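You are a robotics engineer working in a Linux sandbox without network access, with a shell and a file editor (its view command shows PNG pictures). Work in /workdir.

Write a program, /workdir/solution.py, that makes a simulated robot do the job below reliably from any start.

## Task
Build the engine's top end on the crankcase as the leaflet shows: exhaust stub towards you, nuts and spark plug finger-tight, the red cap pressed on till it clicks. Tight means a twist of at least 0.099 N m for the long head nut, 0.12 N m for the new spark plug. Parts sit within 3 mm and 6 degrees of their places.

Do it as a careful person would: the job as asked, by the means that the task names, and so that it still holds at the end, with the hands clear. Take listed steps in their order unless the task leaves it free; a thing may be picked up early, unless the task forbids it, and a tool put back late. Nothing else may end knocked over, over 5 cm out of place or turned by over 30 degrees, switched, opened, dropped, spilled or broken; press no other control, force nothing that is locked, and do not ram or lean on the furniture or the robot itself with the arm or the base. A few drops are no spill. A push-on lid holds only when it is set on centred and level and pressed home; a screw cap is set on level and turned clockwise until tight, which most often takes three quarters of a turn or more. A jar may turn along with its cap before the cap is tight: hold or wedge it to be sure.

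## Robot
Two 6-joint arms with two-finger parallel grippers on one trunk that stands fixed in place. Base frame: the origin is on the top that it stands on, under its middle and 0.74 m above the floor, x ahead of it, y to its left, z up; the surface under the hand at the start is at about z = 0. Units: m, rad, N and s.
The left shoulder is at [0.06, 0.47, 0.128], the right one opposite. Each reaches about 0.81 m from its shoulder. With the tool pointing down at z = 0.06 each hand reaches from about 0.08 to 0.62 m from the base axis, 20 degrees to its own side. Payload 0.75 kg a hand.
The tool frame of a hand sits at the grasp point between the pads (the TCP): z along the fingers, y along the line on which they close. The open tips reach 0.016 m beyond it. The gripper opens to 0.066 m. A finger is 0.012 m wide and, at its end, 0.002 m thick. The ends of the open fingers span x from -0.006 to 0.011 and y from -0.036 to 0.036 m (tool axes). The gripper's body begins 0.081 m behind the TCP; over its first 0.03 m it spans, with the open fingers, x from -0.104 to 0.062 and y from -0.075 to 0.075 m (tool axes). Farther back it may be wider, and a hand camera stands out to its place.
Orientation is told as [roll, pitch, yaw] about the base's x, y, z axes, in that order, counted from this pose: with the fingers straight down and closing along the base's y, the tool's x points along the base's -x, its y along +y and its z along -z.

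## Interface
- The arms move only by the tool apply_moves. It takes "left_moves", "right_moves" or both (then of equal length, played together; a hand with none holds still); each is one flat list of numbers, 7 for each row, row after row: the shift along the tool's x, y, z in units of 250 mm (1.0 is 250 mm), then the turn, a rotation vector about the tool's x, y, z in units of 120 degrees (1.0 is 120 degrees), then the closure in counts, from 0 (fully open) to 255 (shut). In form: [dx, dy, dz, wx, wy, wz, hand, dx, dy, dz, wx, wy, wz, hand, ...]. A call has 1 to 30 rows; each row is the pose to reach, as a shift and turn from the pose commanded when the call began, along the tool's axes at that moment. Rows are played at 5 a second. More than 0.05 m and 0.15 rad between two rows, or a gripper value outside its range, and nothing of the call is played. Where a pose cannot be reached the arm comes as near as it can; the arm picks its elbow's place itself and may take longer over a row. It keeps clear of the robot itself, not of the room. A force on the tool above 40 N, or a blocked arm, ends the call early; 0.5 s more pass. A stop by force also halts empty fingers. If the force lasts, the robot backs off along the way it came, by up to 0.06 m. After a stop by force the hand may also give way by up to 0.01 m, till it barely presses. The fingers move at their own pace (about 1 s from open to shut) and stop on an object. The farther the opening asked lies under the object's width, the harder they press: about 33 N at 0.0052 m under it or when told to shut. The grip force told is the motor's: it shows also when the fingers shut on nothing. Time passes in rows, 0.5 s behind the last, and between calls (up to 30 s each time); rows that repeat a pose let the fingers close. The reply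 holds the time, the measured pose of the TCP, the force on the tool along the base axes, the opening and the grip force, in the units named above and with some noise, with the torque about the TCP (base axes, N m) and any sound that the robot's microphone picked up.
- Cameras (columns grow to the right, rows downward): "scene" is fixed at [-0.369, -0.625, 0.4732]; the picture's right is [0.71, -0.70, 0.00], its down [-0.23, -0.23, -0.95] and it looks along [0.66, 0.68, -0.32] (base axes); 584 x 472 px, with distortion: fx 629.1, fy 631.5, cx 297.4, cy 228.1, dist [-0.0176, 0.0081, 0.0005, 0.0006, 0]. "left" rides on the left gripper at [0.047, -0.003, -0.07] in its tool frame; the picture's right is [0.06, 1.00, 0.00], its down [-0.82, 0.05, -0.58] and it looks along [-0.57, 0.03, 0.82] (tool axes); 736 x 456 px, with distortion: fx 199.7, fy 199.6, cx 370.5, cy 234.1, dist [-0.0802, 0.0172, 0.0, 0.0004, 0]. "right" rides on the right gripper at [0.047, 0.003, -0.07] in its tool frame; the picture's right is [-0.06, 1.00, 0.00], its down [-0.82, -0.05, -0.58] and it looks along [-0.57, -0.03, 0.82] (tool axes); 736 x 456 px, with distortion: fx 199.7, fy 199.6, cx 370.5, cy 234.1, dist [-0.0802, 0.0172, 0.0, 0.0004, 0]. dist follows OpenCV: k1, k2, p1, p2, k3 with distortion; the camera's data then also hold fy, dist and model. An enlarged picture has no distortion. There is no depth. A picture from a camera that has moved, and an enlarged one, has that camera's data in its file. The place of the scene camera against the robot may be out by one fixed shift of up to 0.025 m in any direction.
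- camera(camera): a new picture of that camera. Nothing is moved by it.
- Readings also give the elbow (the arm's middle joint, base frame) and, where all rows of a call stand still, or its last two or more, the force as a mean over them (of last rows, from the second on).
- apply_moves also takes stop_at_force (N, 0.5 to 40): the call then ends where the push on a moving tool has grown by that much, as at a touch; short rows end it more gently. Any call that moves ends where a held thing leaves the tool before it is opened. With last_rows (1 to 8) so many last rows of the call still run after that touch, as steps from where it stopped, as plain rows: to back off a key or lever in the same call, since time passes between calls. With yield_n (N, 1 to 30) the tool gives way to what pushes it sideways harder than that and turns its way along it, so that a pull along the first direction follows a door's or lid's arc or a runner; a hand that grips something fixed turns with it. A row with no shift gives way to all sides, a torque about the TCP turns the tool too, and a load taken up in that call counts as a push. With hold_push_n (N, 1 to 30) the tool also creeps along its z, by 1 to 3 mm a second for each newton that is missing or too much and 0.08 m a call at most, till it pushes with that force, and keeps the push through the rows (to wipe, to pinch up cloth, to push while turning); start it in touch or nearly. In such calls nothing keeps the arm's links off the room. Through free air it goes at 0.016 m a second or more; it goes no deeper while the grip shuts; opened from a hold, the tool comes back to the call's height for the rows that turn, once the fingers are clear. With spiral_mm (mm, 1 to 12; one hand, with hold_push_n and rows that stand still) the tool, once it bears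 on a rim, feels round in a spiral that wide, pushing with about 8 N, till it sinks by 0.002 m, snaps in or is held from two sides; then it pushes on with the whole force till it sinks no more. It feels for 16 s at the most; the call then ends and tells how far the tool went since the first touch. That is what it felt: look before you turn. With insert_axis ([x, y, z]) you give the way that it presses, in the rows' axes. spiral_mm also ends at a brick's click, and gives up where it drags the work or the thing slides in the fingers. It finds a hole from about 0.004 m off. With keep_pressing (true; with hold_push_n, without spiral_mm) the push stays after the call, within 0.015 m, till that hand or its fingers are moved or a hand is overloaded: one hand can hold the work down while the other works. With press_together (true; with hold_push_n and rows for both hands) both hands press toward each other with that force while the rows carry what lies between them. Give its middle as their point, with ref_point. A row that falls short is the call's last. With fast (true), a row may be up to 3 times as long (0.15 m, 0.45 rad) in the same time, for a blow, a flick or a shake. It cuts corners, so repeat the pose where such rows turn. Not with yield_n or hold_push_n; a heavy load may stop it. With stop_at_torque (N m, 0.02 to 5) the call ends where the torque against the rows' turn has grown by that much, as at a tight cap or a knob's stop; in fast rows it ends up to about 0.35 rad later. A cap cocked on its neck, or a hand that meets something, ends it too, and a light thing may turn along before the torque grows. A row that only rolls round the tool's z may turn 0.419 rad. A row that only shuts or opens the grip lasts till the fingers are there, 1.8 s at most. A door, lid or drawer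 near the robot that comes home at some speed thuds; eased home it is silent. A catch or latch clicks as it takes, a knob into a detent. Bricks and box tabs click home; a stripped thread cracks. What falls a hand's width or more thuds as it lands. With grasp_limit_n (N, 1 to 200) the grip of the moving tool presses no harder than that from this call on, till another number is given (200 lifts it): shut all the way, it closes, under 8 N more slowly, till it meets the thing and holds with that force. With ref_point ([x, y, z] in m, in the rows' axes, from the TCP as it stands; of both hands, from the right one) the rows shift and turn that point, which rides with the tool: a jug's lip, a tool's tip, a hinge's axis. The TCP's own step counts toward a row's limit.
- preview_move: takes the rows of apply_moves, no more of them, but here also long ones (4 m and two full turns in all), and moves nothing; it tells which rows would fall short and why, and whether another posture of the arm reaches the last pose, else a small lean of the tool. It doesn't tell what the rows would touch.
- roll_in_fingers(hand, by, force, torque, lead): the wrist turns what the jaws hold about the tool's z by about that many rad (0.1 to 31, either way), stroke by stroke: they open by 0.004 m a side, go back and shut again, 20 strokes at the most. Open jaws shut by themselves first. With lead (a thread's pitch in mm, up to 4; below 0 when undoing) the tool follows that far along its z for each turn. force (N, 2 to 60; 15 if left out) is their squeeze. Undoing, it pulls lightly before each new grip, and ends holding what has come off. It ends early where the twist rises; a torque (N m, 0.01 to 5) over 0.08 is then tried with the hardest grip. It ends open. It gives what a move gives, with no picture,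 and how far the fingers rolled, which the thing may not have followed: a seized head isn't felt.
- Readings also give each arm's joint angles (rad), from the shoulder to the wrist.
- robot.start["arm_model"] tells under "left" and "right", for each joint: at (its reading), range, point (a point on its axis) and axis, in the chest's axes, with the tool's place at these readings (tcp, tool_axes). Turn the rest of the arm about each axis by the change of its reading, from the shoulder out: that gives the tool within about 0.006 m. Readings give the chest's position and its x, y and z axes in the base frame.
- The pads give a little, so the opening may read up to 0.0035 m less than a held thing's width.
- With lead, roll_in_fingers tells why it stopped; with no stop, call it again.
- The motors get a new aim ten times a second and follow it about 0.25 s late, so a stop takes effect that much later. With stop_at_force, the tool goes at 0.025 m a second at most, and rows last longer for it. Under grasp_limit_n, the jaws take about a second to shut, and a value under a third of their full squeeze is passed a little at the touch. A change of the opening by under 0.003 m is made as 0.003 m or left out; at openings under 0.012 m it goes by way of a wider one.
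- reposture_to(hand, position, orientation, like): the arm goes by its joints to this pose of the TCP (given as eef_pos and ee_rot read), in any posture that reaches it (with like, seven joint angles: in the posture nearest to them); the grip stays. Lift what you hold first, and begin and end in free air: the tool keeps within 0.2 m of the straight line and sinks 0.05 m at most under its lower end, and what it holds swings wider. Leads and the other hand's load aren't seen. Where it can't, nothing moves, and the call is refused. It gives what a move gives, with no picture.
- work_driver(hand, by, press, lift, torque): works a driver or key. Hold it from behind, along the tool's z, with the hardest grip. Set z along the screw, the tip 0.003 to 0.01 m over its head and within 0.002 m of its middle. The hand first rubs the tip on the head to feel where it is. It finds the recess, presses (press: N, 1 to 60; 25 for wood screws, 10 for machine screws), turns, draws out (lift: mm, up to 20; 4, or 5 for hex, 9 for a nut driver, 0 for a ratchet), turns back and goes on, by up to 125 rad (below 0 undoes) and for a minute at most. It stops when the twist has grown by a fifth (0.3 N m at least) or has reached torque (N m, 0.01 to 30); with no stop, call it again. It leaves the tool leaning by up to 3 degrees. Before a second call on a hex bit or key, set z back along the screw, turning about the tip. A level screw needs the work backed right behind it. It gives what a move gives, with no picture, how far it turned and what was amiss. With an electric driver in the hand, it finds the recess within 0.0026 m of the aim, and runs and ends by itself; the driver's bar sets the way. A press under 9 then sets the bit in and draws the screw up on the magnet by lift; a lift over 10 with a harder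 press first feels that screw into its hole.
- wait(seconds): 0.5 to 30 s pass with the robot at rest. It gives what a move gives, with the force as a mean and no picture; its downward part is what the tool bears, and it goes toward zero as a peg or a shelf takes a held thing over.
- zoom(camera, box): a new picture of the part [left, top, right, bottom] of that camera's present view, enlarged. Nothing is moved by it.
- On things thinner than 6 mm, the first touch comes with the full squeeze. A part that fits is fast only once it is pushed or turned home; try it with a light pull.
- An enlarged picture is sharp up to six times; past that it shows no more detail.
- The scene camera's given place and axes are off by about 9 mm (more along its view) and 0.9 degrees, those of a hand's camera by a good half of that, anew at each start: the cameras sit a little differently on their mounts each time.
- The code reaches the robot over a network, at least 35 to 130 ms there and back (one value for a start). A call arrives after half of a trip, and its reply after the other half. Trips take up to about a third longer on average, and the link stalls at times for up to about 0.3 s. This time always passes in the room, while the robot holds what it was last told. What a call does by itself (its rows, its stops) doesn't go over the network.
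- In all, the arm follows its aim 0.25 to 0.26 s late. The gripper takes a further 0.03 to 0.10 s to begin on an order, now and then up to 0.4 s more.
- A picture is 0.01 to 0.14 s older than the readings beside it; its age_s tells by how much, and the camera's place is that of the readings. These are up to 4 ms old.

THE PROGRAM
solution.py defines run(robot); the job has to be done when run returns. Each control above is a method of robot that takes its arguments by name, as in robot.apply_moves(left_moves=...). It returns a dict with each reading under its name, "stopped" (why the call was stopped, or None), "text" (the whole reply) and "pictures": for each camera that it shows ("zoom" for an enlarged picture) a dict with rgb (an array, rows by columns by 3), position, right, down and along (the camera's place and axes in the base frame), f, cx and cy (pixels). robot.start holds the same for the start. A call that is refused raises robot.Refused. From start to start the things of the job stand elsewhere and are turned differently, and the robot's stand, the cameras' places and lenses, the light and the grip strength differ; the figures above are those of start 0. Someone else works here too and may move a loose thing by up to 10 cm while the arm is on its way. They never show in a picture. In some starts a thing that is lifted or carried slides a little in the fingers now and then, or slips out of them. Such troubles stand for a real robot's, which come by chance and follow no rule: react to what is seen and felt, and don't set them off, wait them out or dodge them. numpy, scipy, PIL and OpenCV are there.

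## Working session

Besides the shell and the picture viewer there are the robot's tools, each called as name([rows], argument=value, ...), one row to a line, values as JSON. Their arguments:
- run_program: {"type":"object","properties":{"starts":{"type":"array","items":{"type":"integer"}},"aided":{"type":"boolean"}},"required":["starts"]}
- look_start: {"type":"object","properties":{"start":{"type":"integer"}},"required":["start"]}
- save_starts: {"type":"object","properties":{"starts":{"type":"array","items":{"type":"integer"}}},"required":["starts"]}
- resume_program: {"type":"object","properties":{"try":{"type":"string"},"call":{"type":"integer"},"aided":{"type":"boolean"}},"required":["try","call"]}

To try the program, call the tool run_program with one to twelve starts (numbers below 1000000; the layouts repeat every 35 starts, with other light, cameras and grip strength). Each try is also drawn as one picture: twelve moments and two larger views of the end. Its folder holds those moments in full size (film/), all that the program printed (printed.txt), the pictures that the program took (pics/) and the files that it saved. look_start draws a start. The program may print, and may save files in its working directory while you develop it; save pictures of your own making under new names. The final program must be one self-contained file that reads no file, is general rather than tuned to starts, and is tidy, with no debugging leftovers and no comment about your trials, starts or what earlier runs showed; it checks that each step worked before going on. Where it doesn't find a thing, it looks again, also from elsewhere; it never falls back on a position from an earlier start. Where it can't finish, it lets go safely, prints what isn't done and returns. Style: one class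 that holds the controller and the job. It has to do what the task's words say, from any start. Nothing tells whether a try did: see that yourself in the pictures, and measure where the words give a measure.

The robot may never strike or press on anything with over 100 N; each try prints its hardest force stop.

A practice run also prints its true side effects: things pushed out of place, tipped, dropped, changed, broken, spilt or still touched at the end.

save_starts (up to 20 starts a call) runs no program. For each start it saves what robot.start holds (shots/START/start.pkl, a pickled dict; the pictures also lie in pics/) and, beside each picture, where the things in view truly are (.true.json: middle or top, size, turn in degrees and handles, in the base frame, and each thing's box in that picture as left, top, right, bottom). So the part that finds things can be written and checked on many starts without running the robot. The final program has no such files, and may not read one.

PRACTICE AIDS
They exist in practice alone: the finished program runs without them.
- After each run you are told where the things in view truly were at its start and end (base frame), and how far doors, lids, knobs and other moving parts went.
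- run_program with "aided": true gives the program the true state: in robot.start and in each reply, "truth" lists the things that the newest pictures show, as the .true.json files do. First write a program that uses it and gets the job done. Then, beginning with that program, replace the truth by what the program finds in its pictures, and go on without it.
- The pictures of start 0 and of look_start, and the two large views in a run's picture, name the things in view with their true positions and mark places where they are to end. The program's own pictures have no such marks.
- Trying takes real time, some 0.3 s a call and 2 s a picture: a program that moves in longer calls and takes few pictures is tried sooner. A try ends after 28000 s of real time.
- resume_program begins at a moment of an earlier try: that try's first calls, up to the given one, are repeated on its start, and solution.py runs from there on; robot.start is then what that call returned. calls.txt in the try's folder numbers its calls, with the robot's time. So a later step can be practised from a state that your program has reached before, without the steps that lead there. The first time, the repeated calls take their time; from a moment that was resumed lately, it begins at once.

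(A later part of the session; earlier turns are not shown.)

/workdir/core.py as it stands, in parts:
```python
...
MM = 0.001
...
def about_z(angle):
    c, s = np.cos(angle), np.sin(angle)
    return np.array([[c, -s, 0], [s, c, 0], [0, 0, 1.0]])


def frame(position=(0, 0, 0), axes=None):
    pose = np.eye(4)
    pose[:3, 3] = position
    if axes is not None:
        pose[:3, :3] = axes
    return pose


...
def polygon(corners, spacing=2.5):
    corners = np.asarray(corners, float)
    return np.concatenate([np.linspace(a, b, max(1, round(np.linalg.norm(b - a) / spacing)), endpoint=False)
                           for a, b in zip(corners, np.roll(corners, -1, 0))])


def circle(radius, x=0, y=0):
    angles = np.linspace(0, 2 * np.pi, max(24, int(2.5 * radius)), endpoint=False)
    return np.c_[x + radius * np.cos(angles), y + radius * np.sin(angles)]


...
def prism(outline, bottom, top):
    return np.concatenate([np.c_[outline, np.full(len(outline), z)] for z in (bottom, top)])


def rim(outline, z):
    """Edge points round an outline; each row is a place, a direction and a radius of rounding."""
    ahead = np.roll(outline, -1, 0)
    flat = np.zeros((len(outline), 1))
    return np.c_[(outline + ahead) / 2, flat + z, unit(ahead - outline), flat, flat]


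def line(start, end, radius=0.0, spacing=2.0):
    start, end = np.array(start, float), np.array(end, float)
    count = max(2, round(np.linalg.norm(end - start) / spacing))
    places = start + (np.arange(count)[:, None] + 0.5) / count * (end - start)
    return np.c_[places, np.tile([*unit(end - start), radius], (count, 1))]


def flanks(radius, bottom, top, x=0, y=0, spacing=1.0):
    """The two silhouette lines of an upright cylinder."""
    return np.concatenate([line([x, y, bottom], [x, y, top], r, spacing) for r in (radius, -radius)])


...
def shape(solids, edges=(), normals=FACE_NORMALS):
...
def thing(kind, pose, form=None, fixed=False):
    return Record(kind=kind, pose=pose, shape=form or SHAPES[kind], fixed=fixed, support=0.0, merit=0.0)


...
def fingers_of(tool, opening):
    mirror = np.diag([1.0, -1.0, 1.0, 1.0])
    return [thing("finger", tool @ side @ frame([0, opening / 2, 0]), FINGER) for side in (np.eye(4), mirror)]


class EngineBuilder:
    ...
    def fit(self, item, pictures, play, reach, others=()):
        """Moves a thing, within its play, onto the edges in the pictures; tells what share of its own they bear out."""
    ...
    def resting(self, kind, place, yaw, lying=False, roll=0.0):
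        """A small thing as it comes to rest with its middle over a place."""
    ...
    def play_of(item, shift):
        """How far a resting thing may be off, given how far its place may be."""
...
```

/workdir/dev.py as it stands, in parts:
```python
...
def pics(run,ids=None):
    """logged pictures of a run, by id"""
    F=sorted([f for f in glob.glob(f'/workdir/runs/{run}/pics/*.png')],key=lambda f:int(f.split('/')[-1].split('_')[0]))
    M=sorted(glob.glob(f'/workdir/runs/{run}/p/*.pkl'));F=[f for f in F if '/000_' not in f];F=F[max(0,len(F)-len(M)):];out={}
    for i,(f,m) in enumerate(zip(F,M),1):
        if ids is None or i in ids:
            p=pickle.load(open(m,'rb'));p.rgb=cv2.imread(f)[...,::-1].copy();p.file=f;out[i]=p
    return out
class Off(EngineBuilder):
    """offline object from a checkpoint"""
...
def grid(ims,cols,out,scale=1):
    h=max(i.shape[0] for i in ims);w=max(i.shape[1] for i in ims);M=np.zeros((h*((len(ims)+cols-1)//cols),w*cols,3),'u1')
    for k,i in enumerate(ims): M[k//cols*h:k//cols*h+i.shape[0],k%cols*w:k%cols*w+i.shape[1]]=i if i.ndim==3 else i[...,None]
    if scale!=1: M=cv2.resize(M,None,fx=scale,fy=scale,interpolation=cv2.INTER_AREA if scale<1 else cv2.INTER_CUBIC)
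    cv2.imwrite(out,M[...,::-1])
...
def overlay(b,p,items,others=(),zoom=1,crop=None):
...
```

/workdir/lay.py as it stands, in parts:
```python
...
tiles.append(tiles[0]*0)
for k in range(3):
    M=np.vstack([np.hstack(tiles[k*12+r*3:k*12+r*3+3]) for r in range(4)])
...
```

View /workdir/v/a.png

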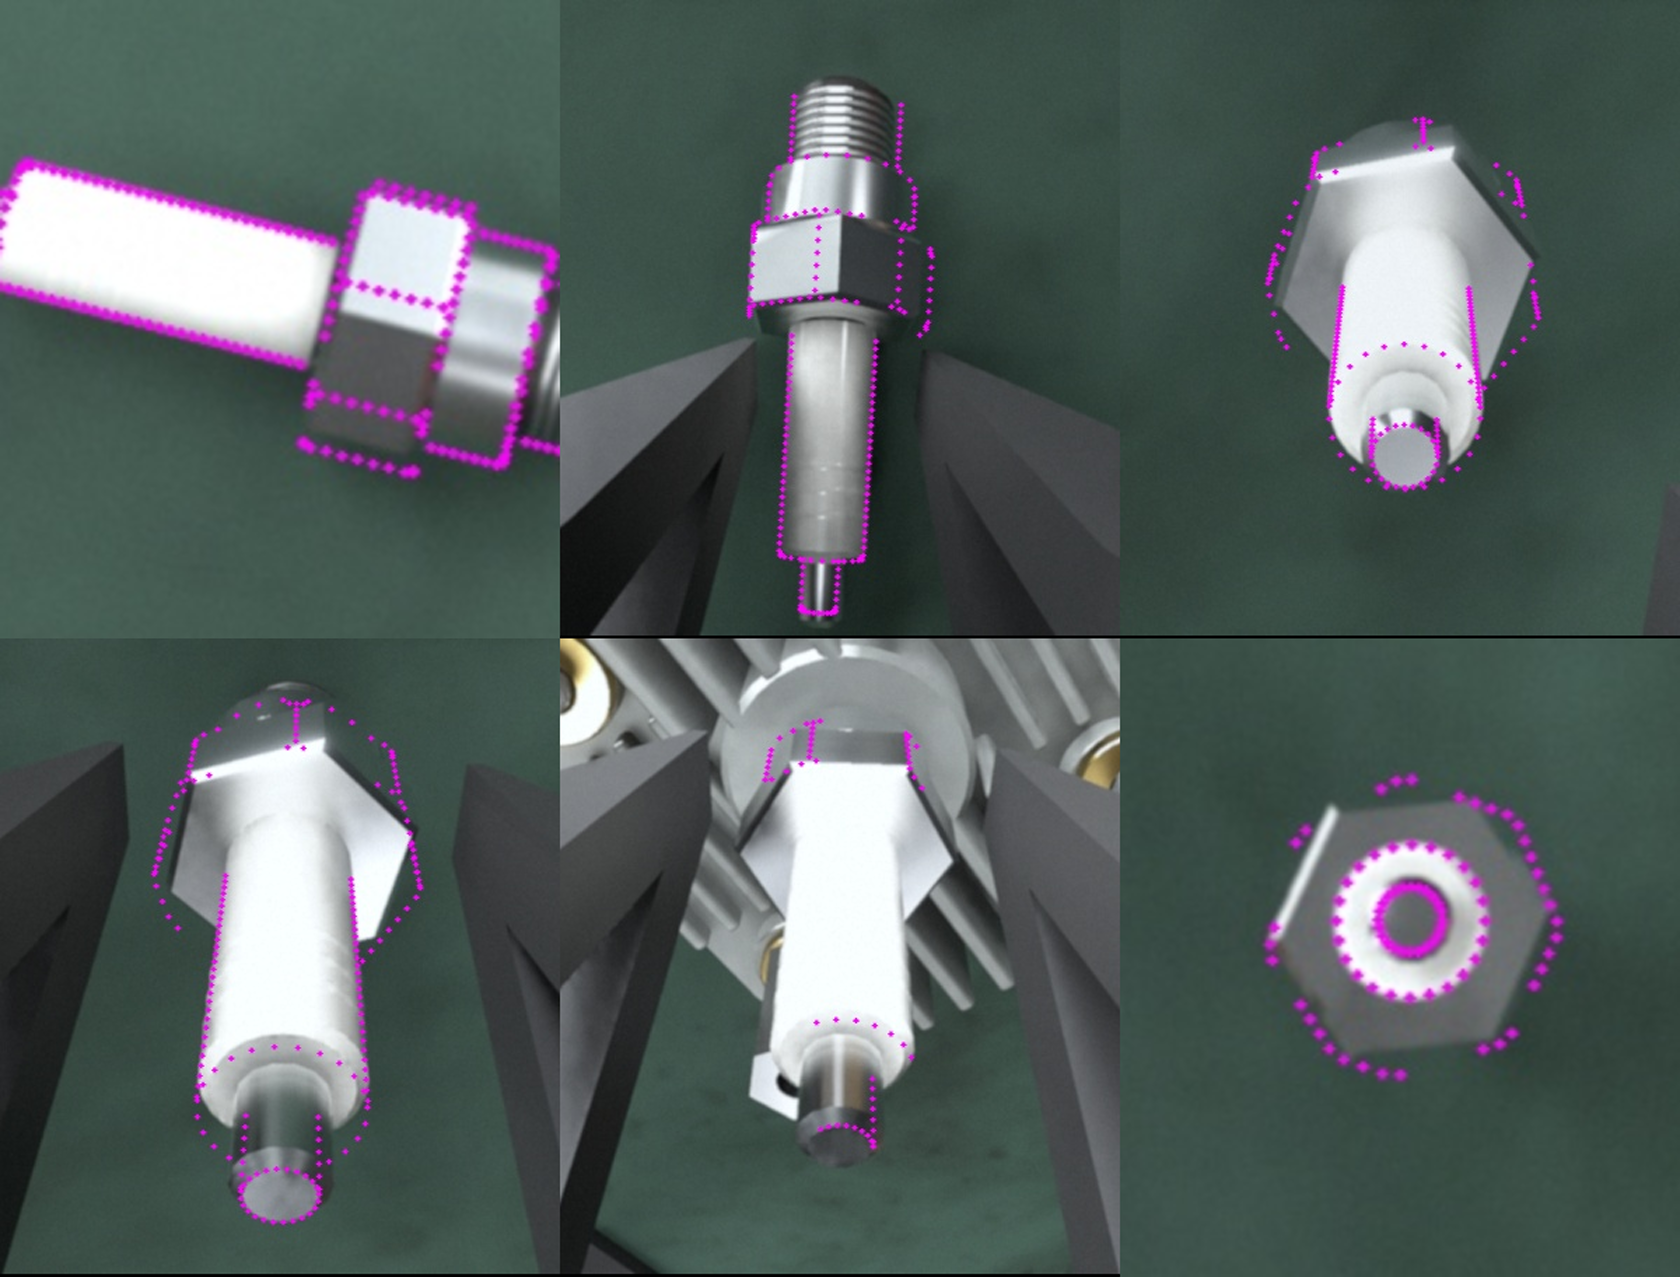

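```bash
cd /workdir; cat > an43.py <<'E'
from dev import *
import core
run='026_start1';b=Off(run,'s16');P=pics(run,[26,29,31,32,33,34,39,41,43,45])
def mk(R=11,z0=21.5,z1=32,rc=5.5,zc=62,rt=2.8,zt=69,rb=9,zb=14,rth=6.8):
    H=polygon(circle(R)[2::4],1.5) if len(circle(R))==24 else None
    a=np.radians(np.arange(30,390,60));C=np.c_[R*np.cos(a),R*np.sin(a)];H=polygon(C,1.5)
    return shape([prism(circle(rth),0,zb),prism(circle(rb),zb,z0),prism(H,z0,z1),prism(circle(rc),z1,zc),prism(circle(rt),zc,zt-.7)],
      [flanks(rth,2,zb-1),flanks(rb,zb,z0),rim(circle(rb),zb),rim(H,z0),rim(H,z1)]+[line([*c,z0],[*c,z1],spacing=1.5) for c in C]+[flanks(rc,z1+1,zc),rim(circle(rc),zc),flanks(rt,zc,zt-1),rim(circle(rt-.6),zt)])
E0=b.engine.pose
poses={}
for i,p in P.items():
    p.fingers=fingers_of(p.tool,.022 if i<30 else .032)
    if i<30: c=[b.resting('plug',[.2005,.1891],y,True,r).pose for y in np.arange(0,6.28,.1) for r in (np.pi/2,)]
    elif i<35: c=[frame([.1381,.0601,0],about_z(y)) for y in np.arange(0,1.04,.15)]
    else: c=[E0@frame([0,0,{39:.1637,41:.1612,43:.159,45:.159}[i]],about_z(y)) for y in np.arange(0,1.04,.15)]
    if i==29: c=[poses[26]]
    r=[]
    for T in c:
        it=thing('plug',T,mk());r.append((b.fit(it,[p],b.play_of(it,2),3*MM),it.pose))
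    s,poses[i]=max(r,key=lambda x:x[0]);print(i,round(s,2),poses[i][:3,3].round(4))
par=dict(R=11,z0=21.5,z1=32,rc=5.5,zc=62,rt=2.8,zt=69,rb=9,zb=14,rth=6.8)
def score(par,upd=False):
    S=0
    for i,p in P.items():
        it=thing('plug',poses[i],mk(**par));S+=b.fit(it,[p],b.play_of(it,.5)*np.r_[1,1,.5,1,1,1],1.2*MM)
        if upd: poses[i]=it.pose
    return S/len(P)
for rnd in range(2):
  for k in par:
    st=.25 if k[0] in 'Rr' else .5
    v=[par[k]+st*d for d in range(-3,4)];s=[score({**par,k:x}) for x in v];par[k]=v[int(np.argmax(s))]
    if rnd: print(k,par[k],np.round(s,3))
    score(par,True)
ims=[overlay(b,P[i],[thing('plug',poses[i],mk(**par))],crop=450) for i in P]
grid(ims,5,'v/a.png',.8)
E
time python an43.py
```

```text
26 0.27 [0.1854 0.1574 0.0162]
29 0.25 [0.1832 0.1602 0.0151]
31 0.07 [0.1397 0.061  0.0001]
32 0.39 [ 0.1411  0.0581 -0.0002]
33 0.48 [0.1393 0.0586 0.    ]
34 0.53 [ 0.1392  0.0577 -0.0005]
39 0.42 [0.2973 0.0719 0.1633]
41 0.48 [0.2977 0.0705 0.1605]
43 0.4 [0.2974 0.0691 0.1595]
45 0.57 [0.297  0.0722 0.1597]
R 11.0 [0.33  0.352 0.375 0.391 0.385 0.376 0.357]
z0 22.5 [0.388 0.392 0.391 0.392 0.393 0.389 0.386]
z1 32.0 [0.374 0.377 0.383 0.393 0.388 0.381 0.373]
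rc 5.5 [0.274 0.304 0.365 0.392 0.337 0.296 0.279]
zc 62.0 [0.389 0.391 0.389 0.393 0.392 0.389 0.384]
rt 2.8 [0.352 0.363 0.384 0.392 0.375 0.364 0.358]
zt 69.0 [0.374 0.366 0.38  0.392 0.385 0.372 0.373]
rb 9.0 [0.384 0.384 0.388 0.393 0.391 0.389 0.386]
zb 14.0 [0.391 0.392 0.392 0.392 0.393 0.389 0.388]
rth 7.3 [0.391 0.39  0.392 0.393 0.392 0.388 0.386]
real	0m27.116s
user	0m26.833s
sys	0m0.272s
```

View /workdir/v/a.png

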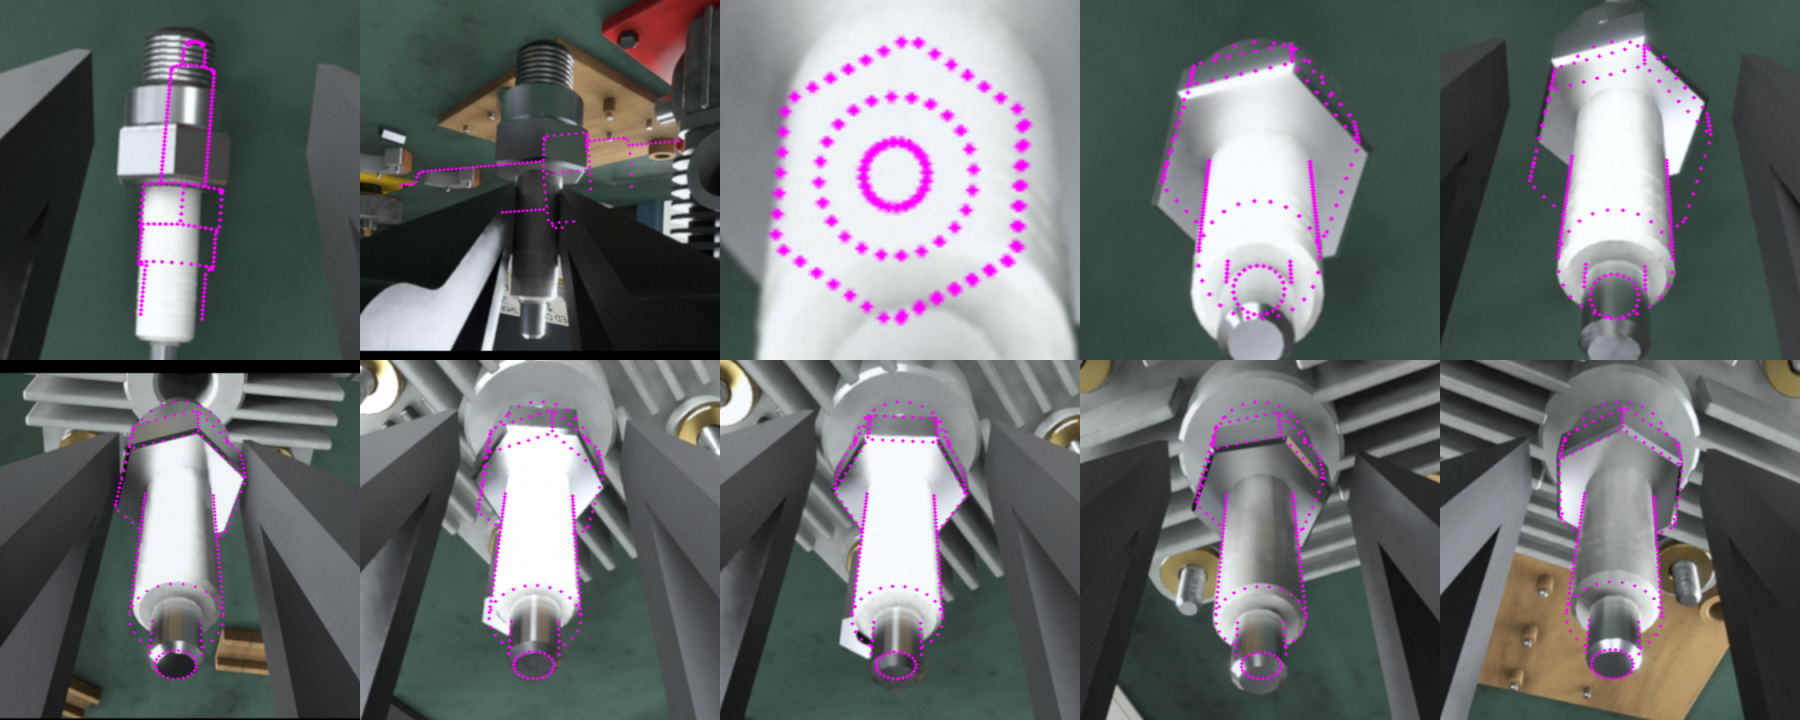

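```bash
cd /workdir; sed -i "s#F=\[f for f in F if '/000_' not in f\]#F=[f for f in F if '/000_' not in f and 'scene' not in f]#" dev.py; time python an43.py
```

```text
26 0.42 [0.2289 0.1697 0.0142]
29 0.49 [0.2269 0.1724 0.0126]
31 0.56 [0.1382 0.06   0.0006]
32 0.5 [0.1391 0.0593 0.0004]
33 0.52 [0.1393 0.0585 0.0006]
34 0.56 [0.1395 0.0577 0.0008]
39 0.49 [0.2977 0.0696 0.1646]
41 0.47 [0.2978 0.0702 0.162 ]
43 0.49 [0.2983 0.0699 0.1598]
45 0.53 [0.2976 0.0721 0.1603]
R 11.0 [0.422 0.444 0.494 0.547 0.537 0.518 0.516]
z0 21.0 [0.54  0.543 0.546 0.548 0.545 0.536 0.531]
z1 31.0 [0.492 0.506 0.527 0.549 0.54  0.526 0.51 ]
rc 5.5 [0.372 0.401 0.467 0.549 0.493 0.399 0.378]
zc 61.5 [0.549 0.546 0.548 0.55  0.541 0.54  0.537]
rt 2.8 [0.461 0.477 0.518 0.55  0.506 0.48  0.482]
zt 69.0 [0.504 0.503 0.528 0.55  0.536 0.519 0.516]
rb 7.5 [0.556 0.554 0.552 0.551 0.548 0.545 0.541]
zb 17.0 [0.56  0.557 0.558 0.558 0.559 0.558 0.56 ]
rth 5.8 [0.56  0.561 0.562 0.559 0.555 0.557 0.557]
real	0m30.411s
user	0m30.156s
sys	0m0.240s
```

View /workdir/v/a.png

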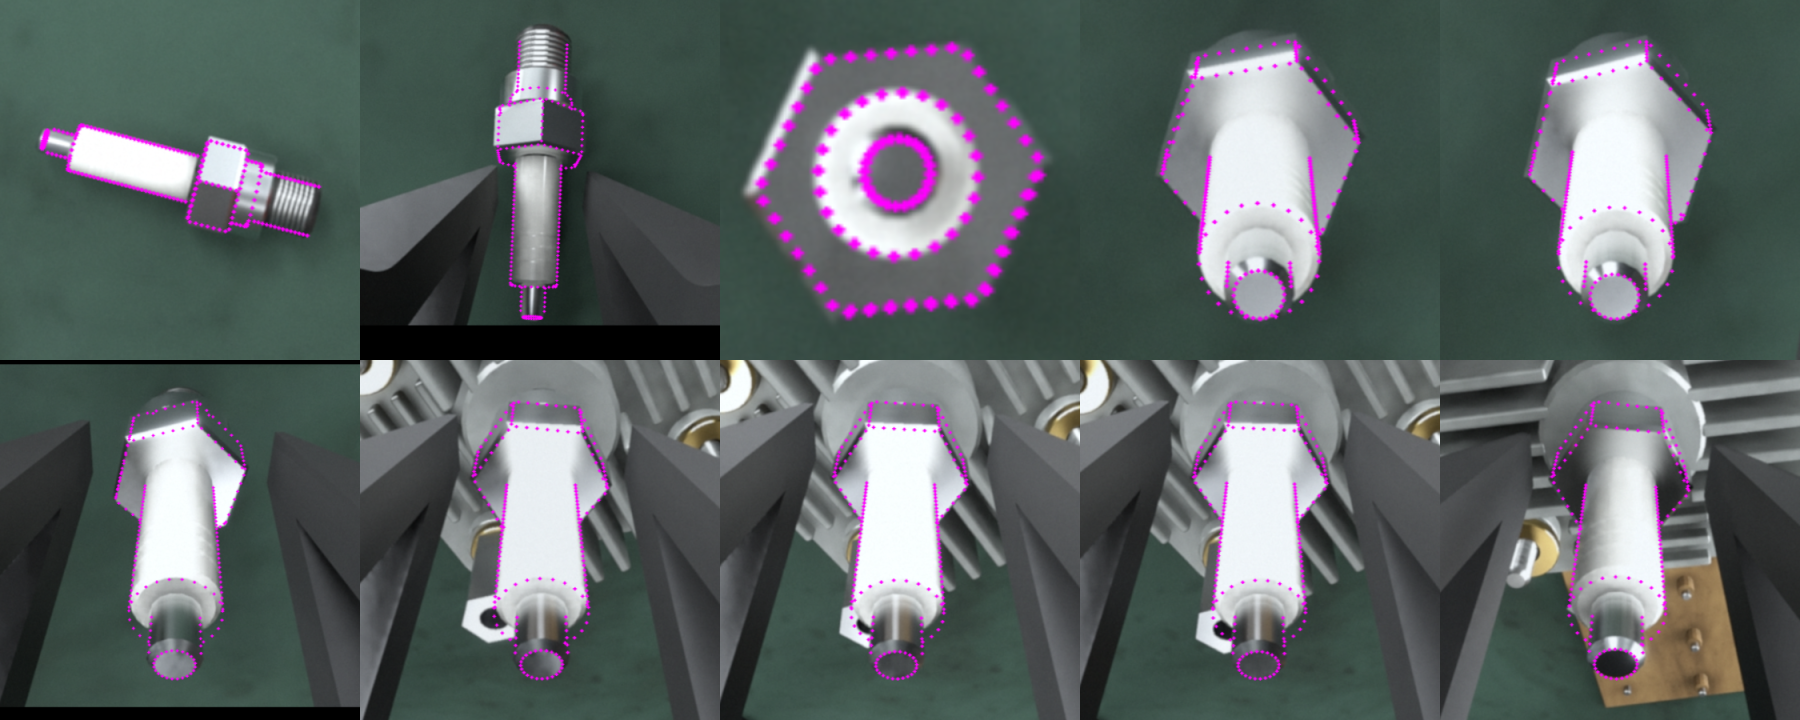

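```bash
cd /workdir; python - <<'E'
s=open('an43.py').read()
s=s.replace("par=dict(R=11,z0=21.5,z1=32,rc=5.5,zc=62,rt=2.8,zt=69,rb=9,zb=14,rth=6.8)","par=dict(R=11.4,z0=21,z1=30.5,rc=5.5,zc=60,rt=3,zt=68.5,rb=9.3,zb=13.5,rth=6.8)").replace("st=.25 if k[0] in 'Rr' else .5","st=.15 if k[0] in 'Rr' else .4").replace("for k in par:","for k in ('R','z0','z1','rc','zc','rt','zt'):").replace("range(2):","range(3):").replace("if rnd:","if rnd>1:")
open('an43.py','w').write(s)
E
python an43.py | tail -8
```

```text
45 0.53 [0.2976 0.0721 0.1603]
R 11.700000000000001 [0.481 0.516 0.547 0.559 0.545 0.513 0.476]
z0 21.8 [0.554 0.557 0.559 0.56  0.556 0.553 0.547]
z1 30.1 [0.513 0.537 0.553 0.56  0.556 0.538 0.527]
rc 5.5 [0.421 0.451 0.511 0.56  0.55  0.483 0.43 ]
zc 61.199999999999996 [0.548 0.556 0.557 0.56  0.556 0.562 0.559]
rt 3.6 [0.531 0.537 0.551 0.562 0.555 0.535 0.518]
zt 68.5 [0.528 0.531 0.547 0.563 0.548 0.526 0.515]
```

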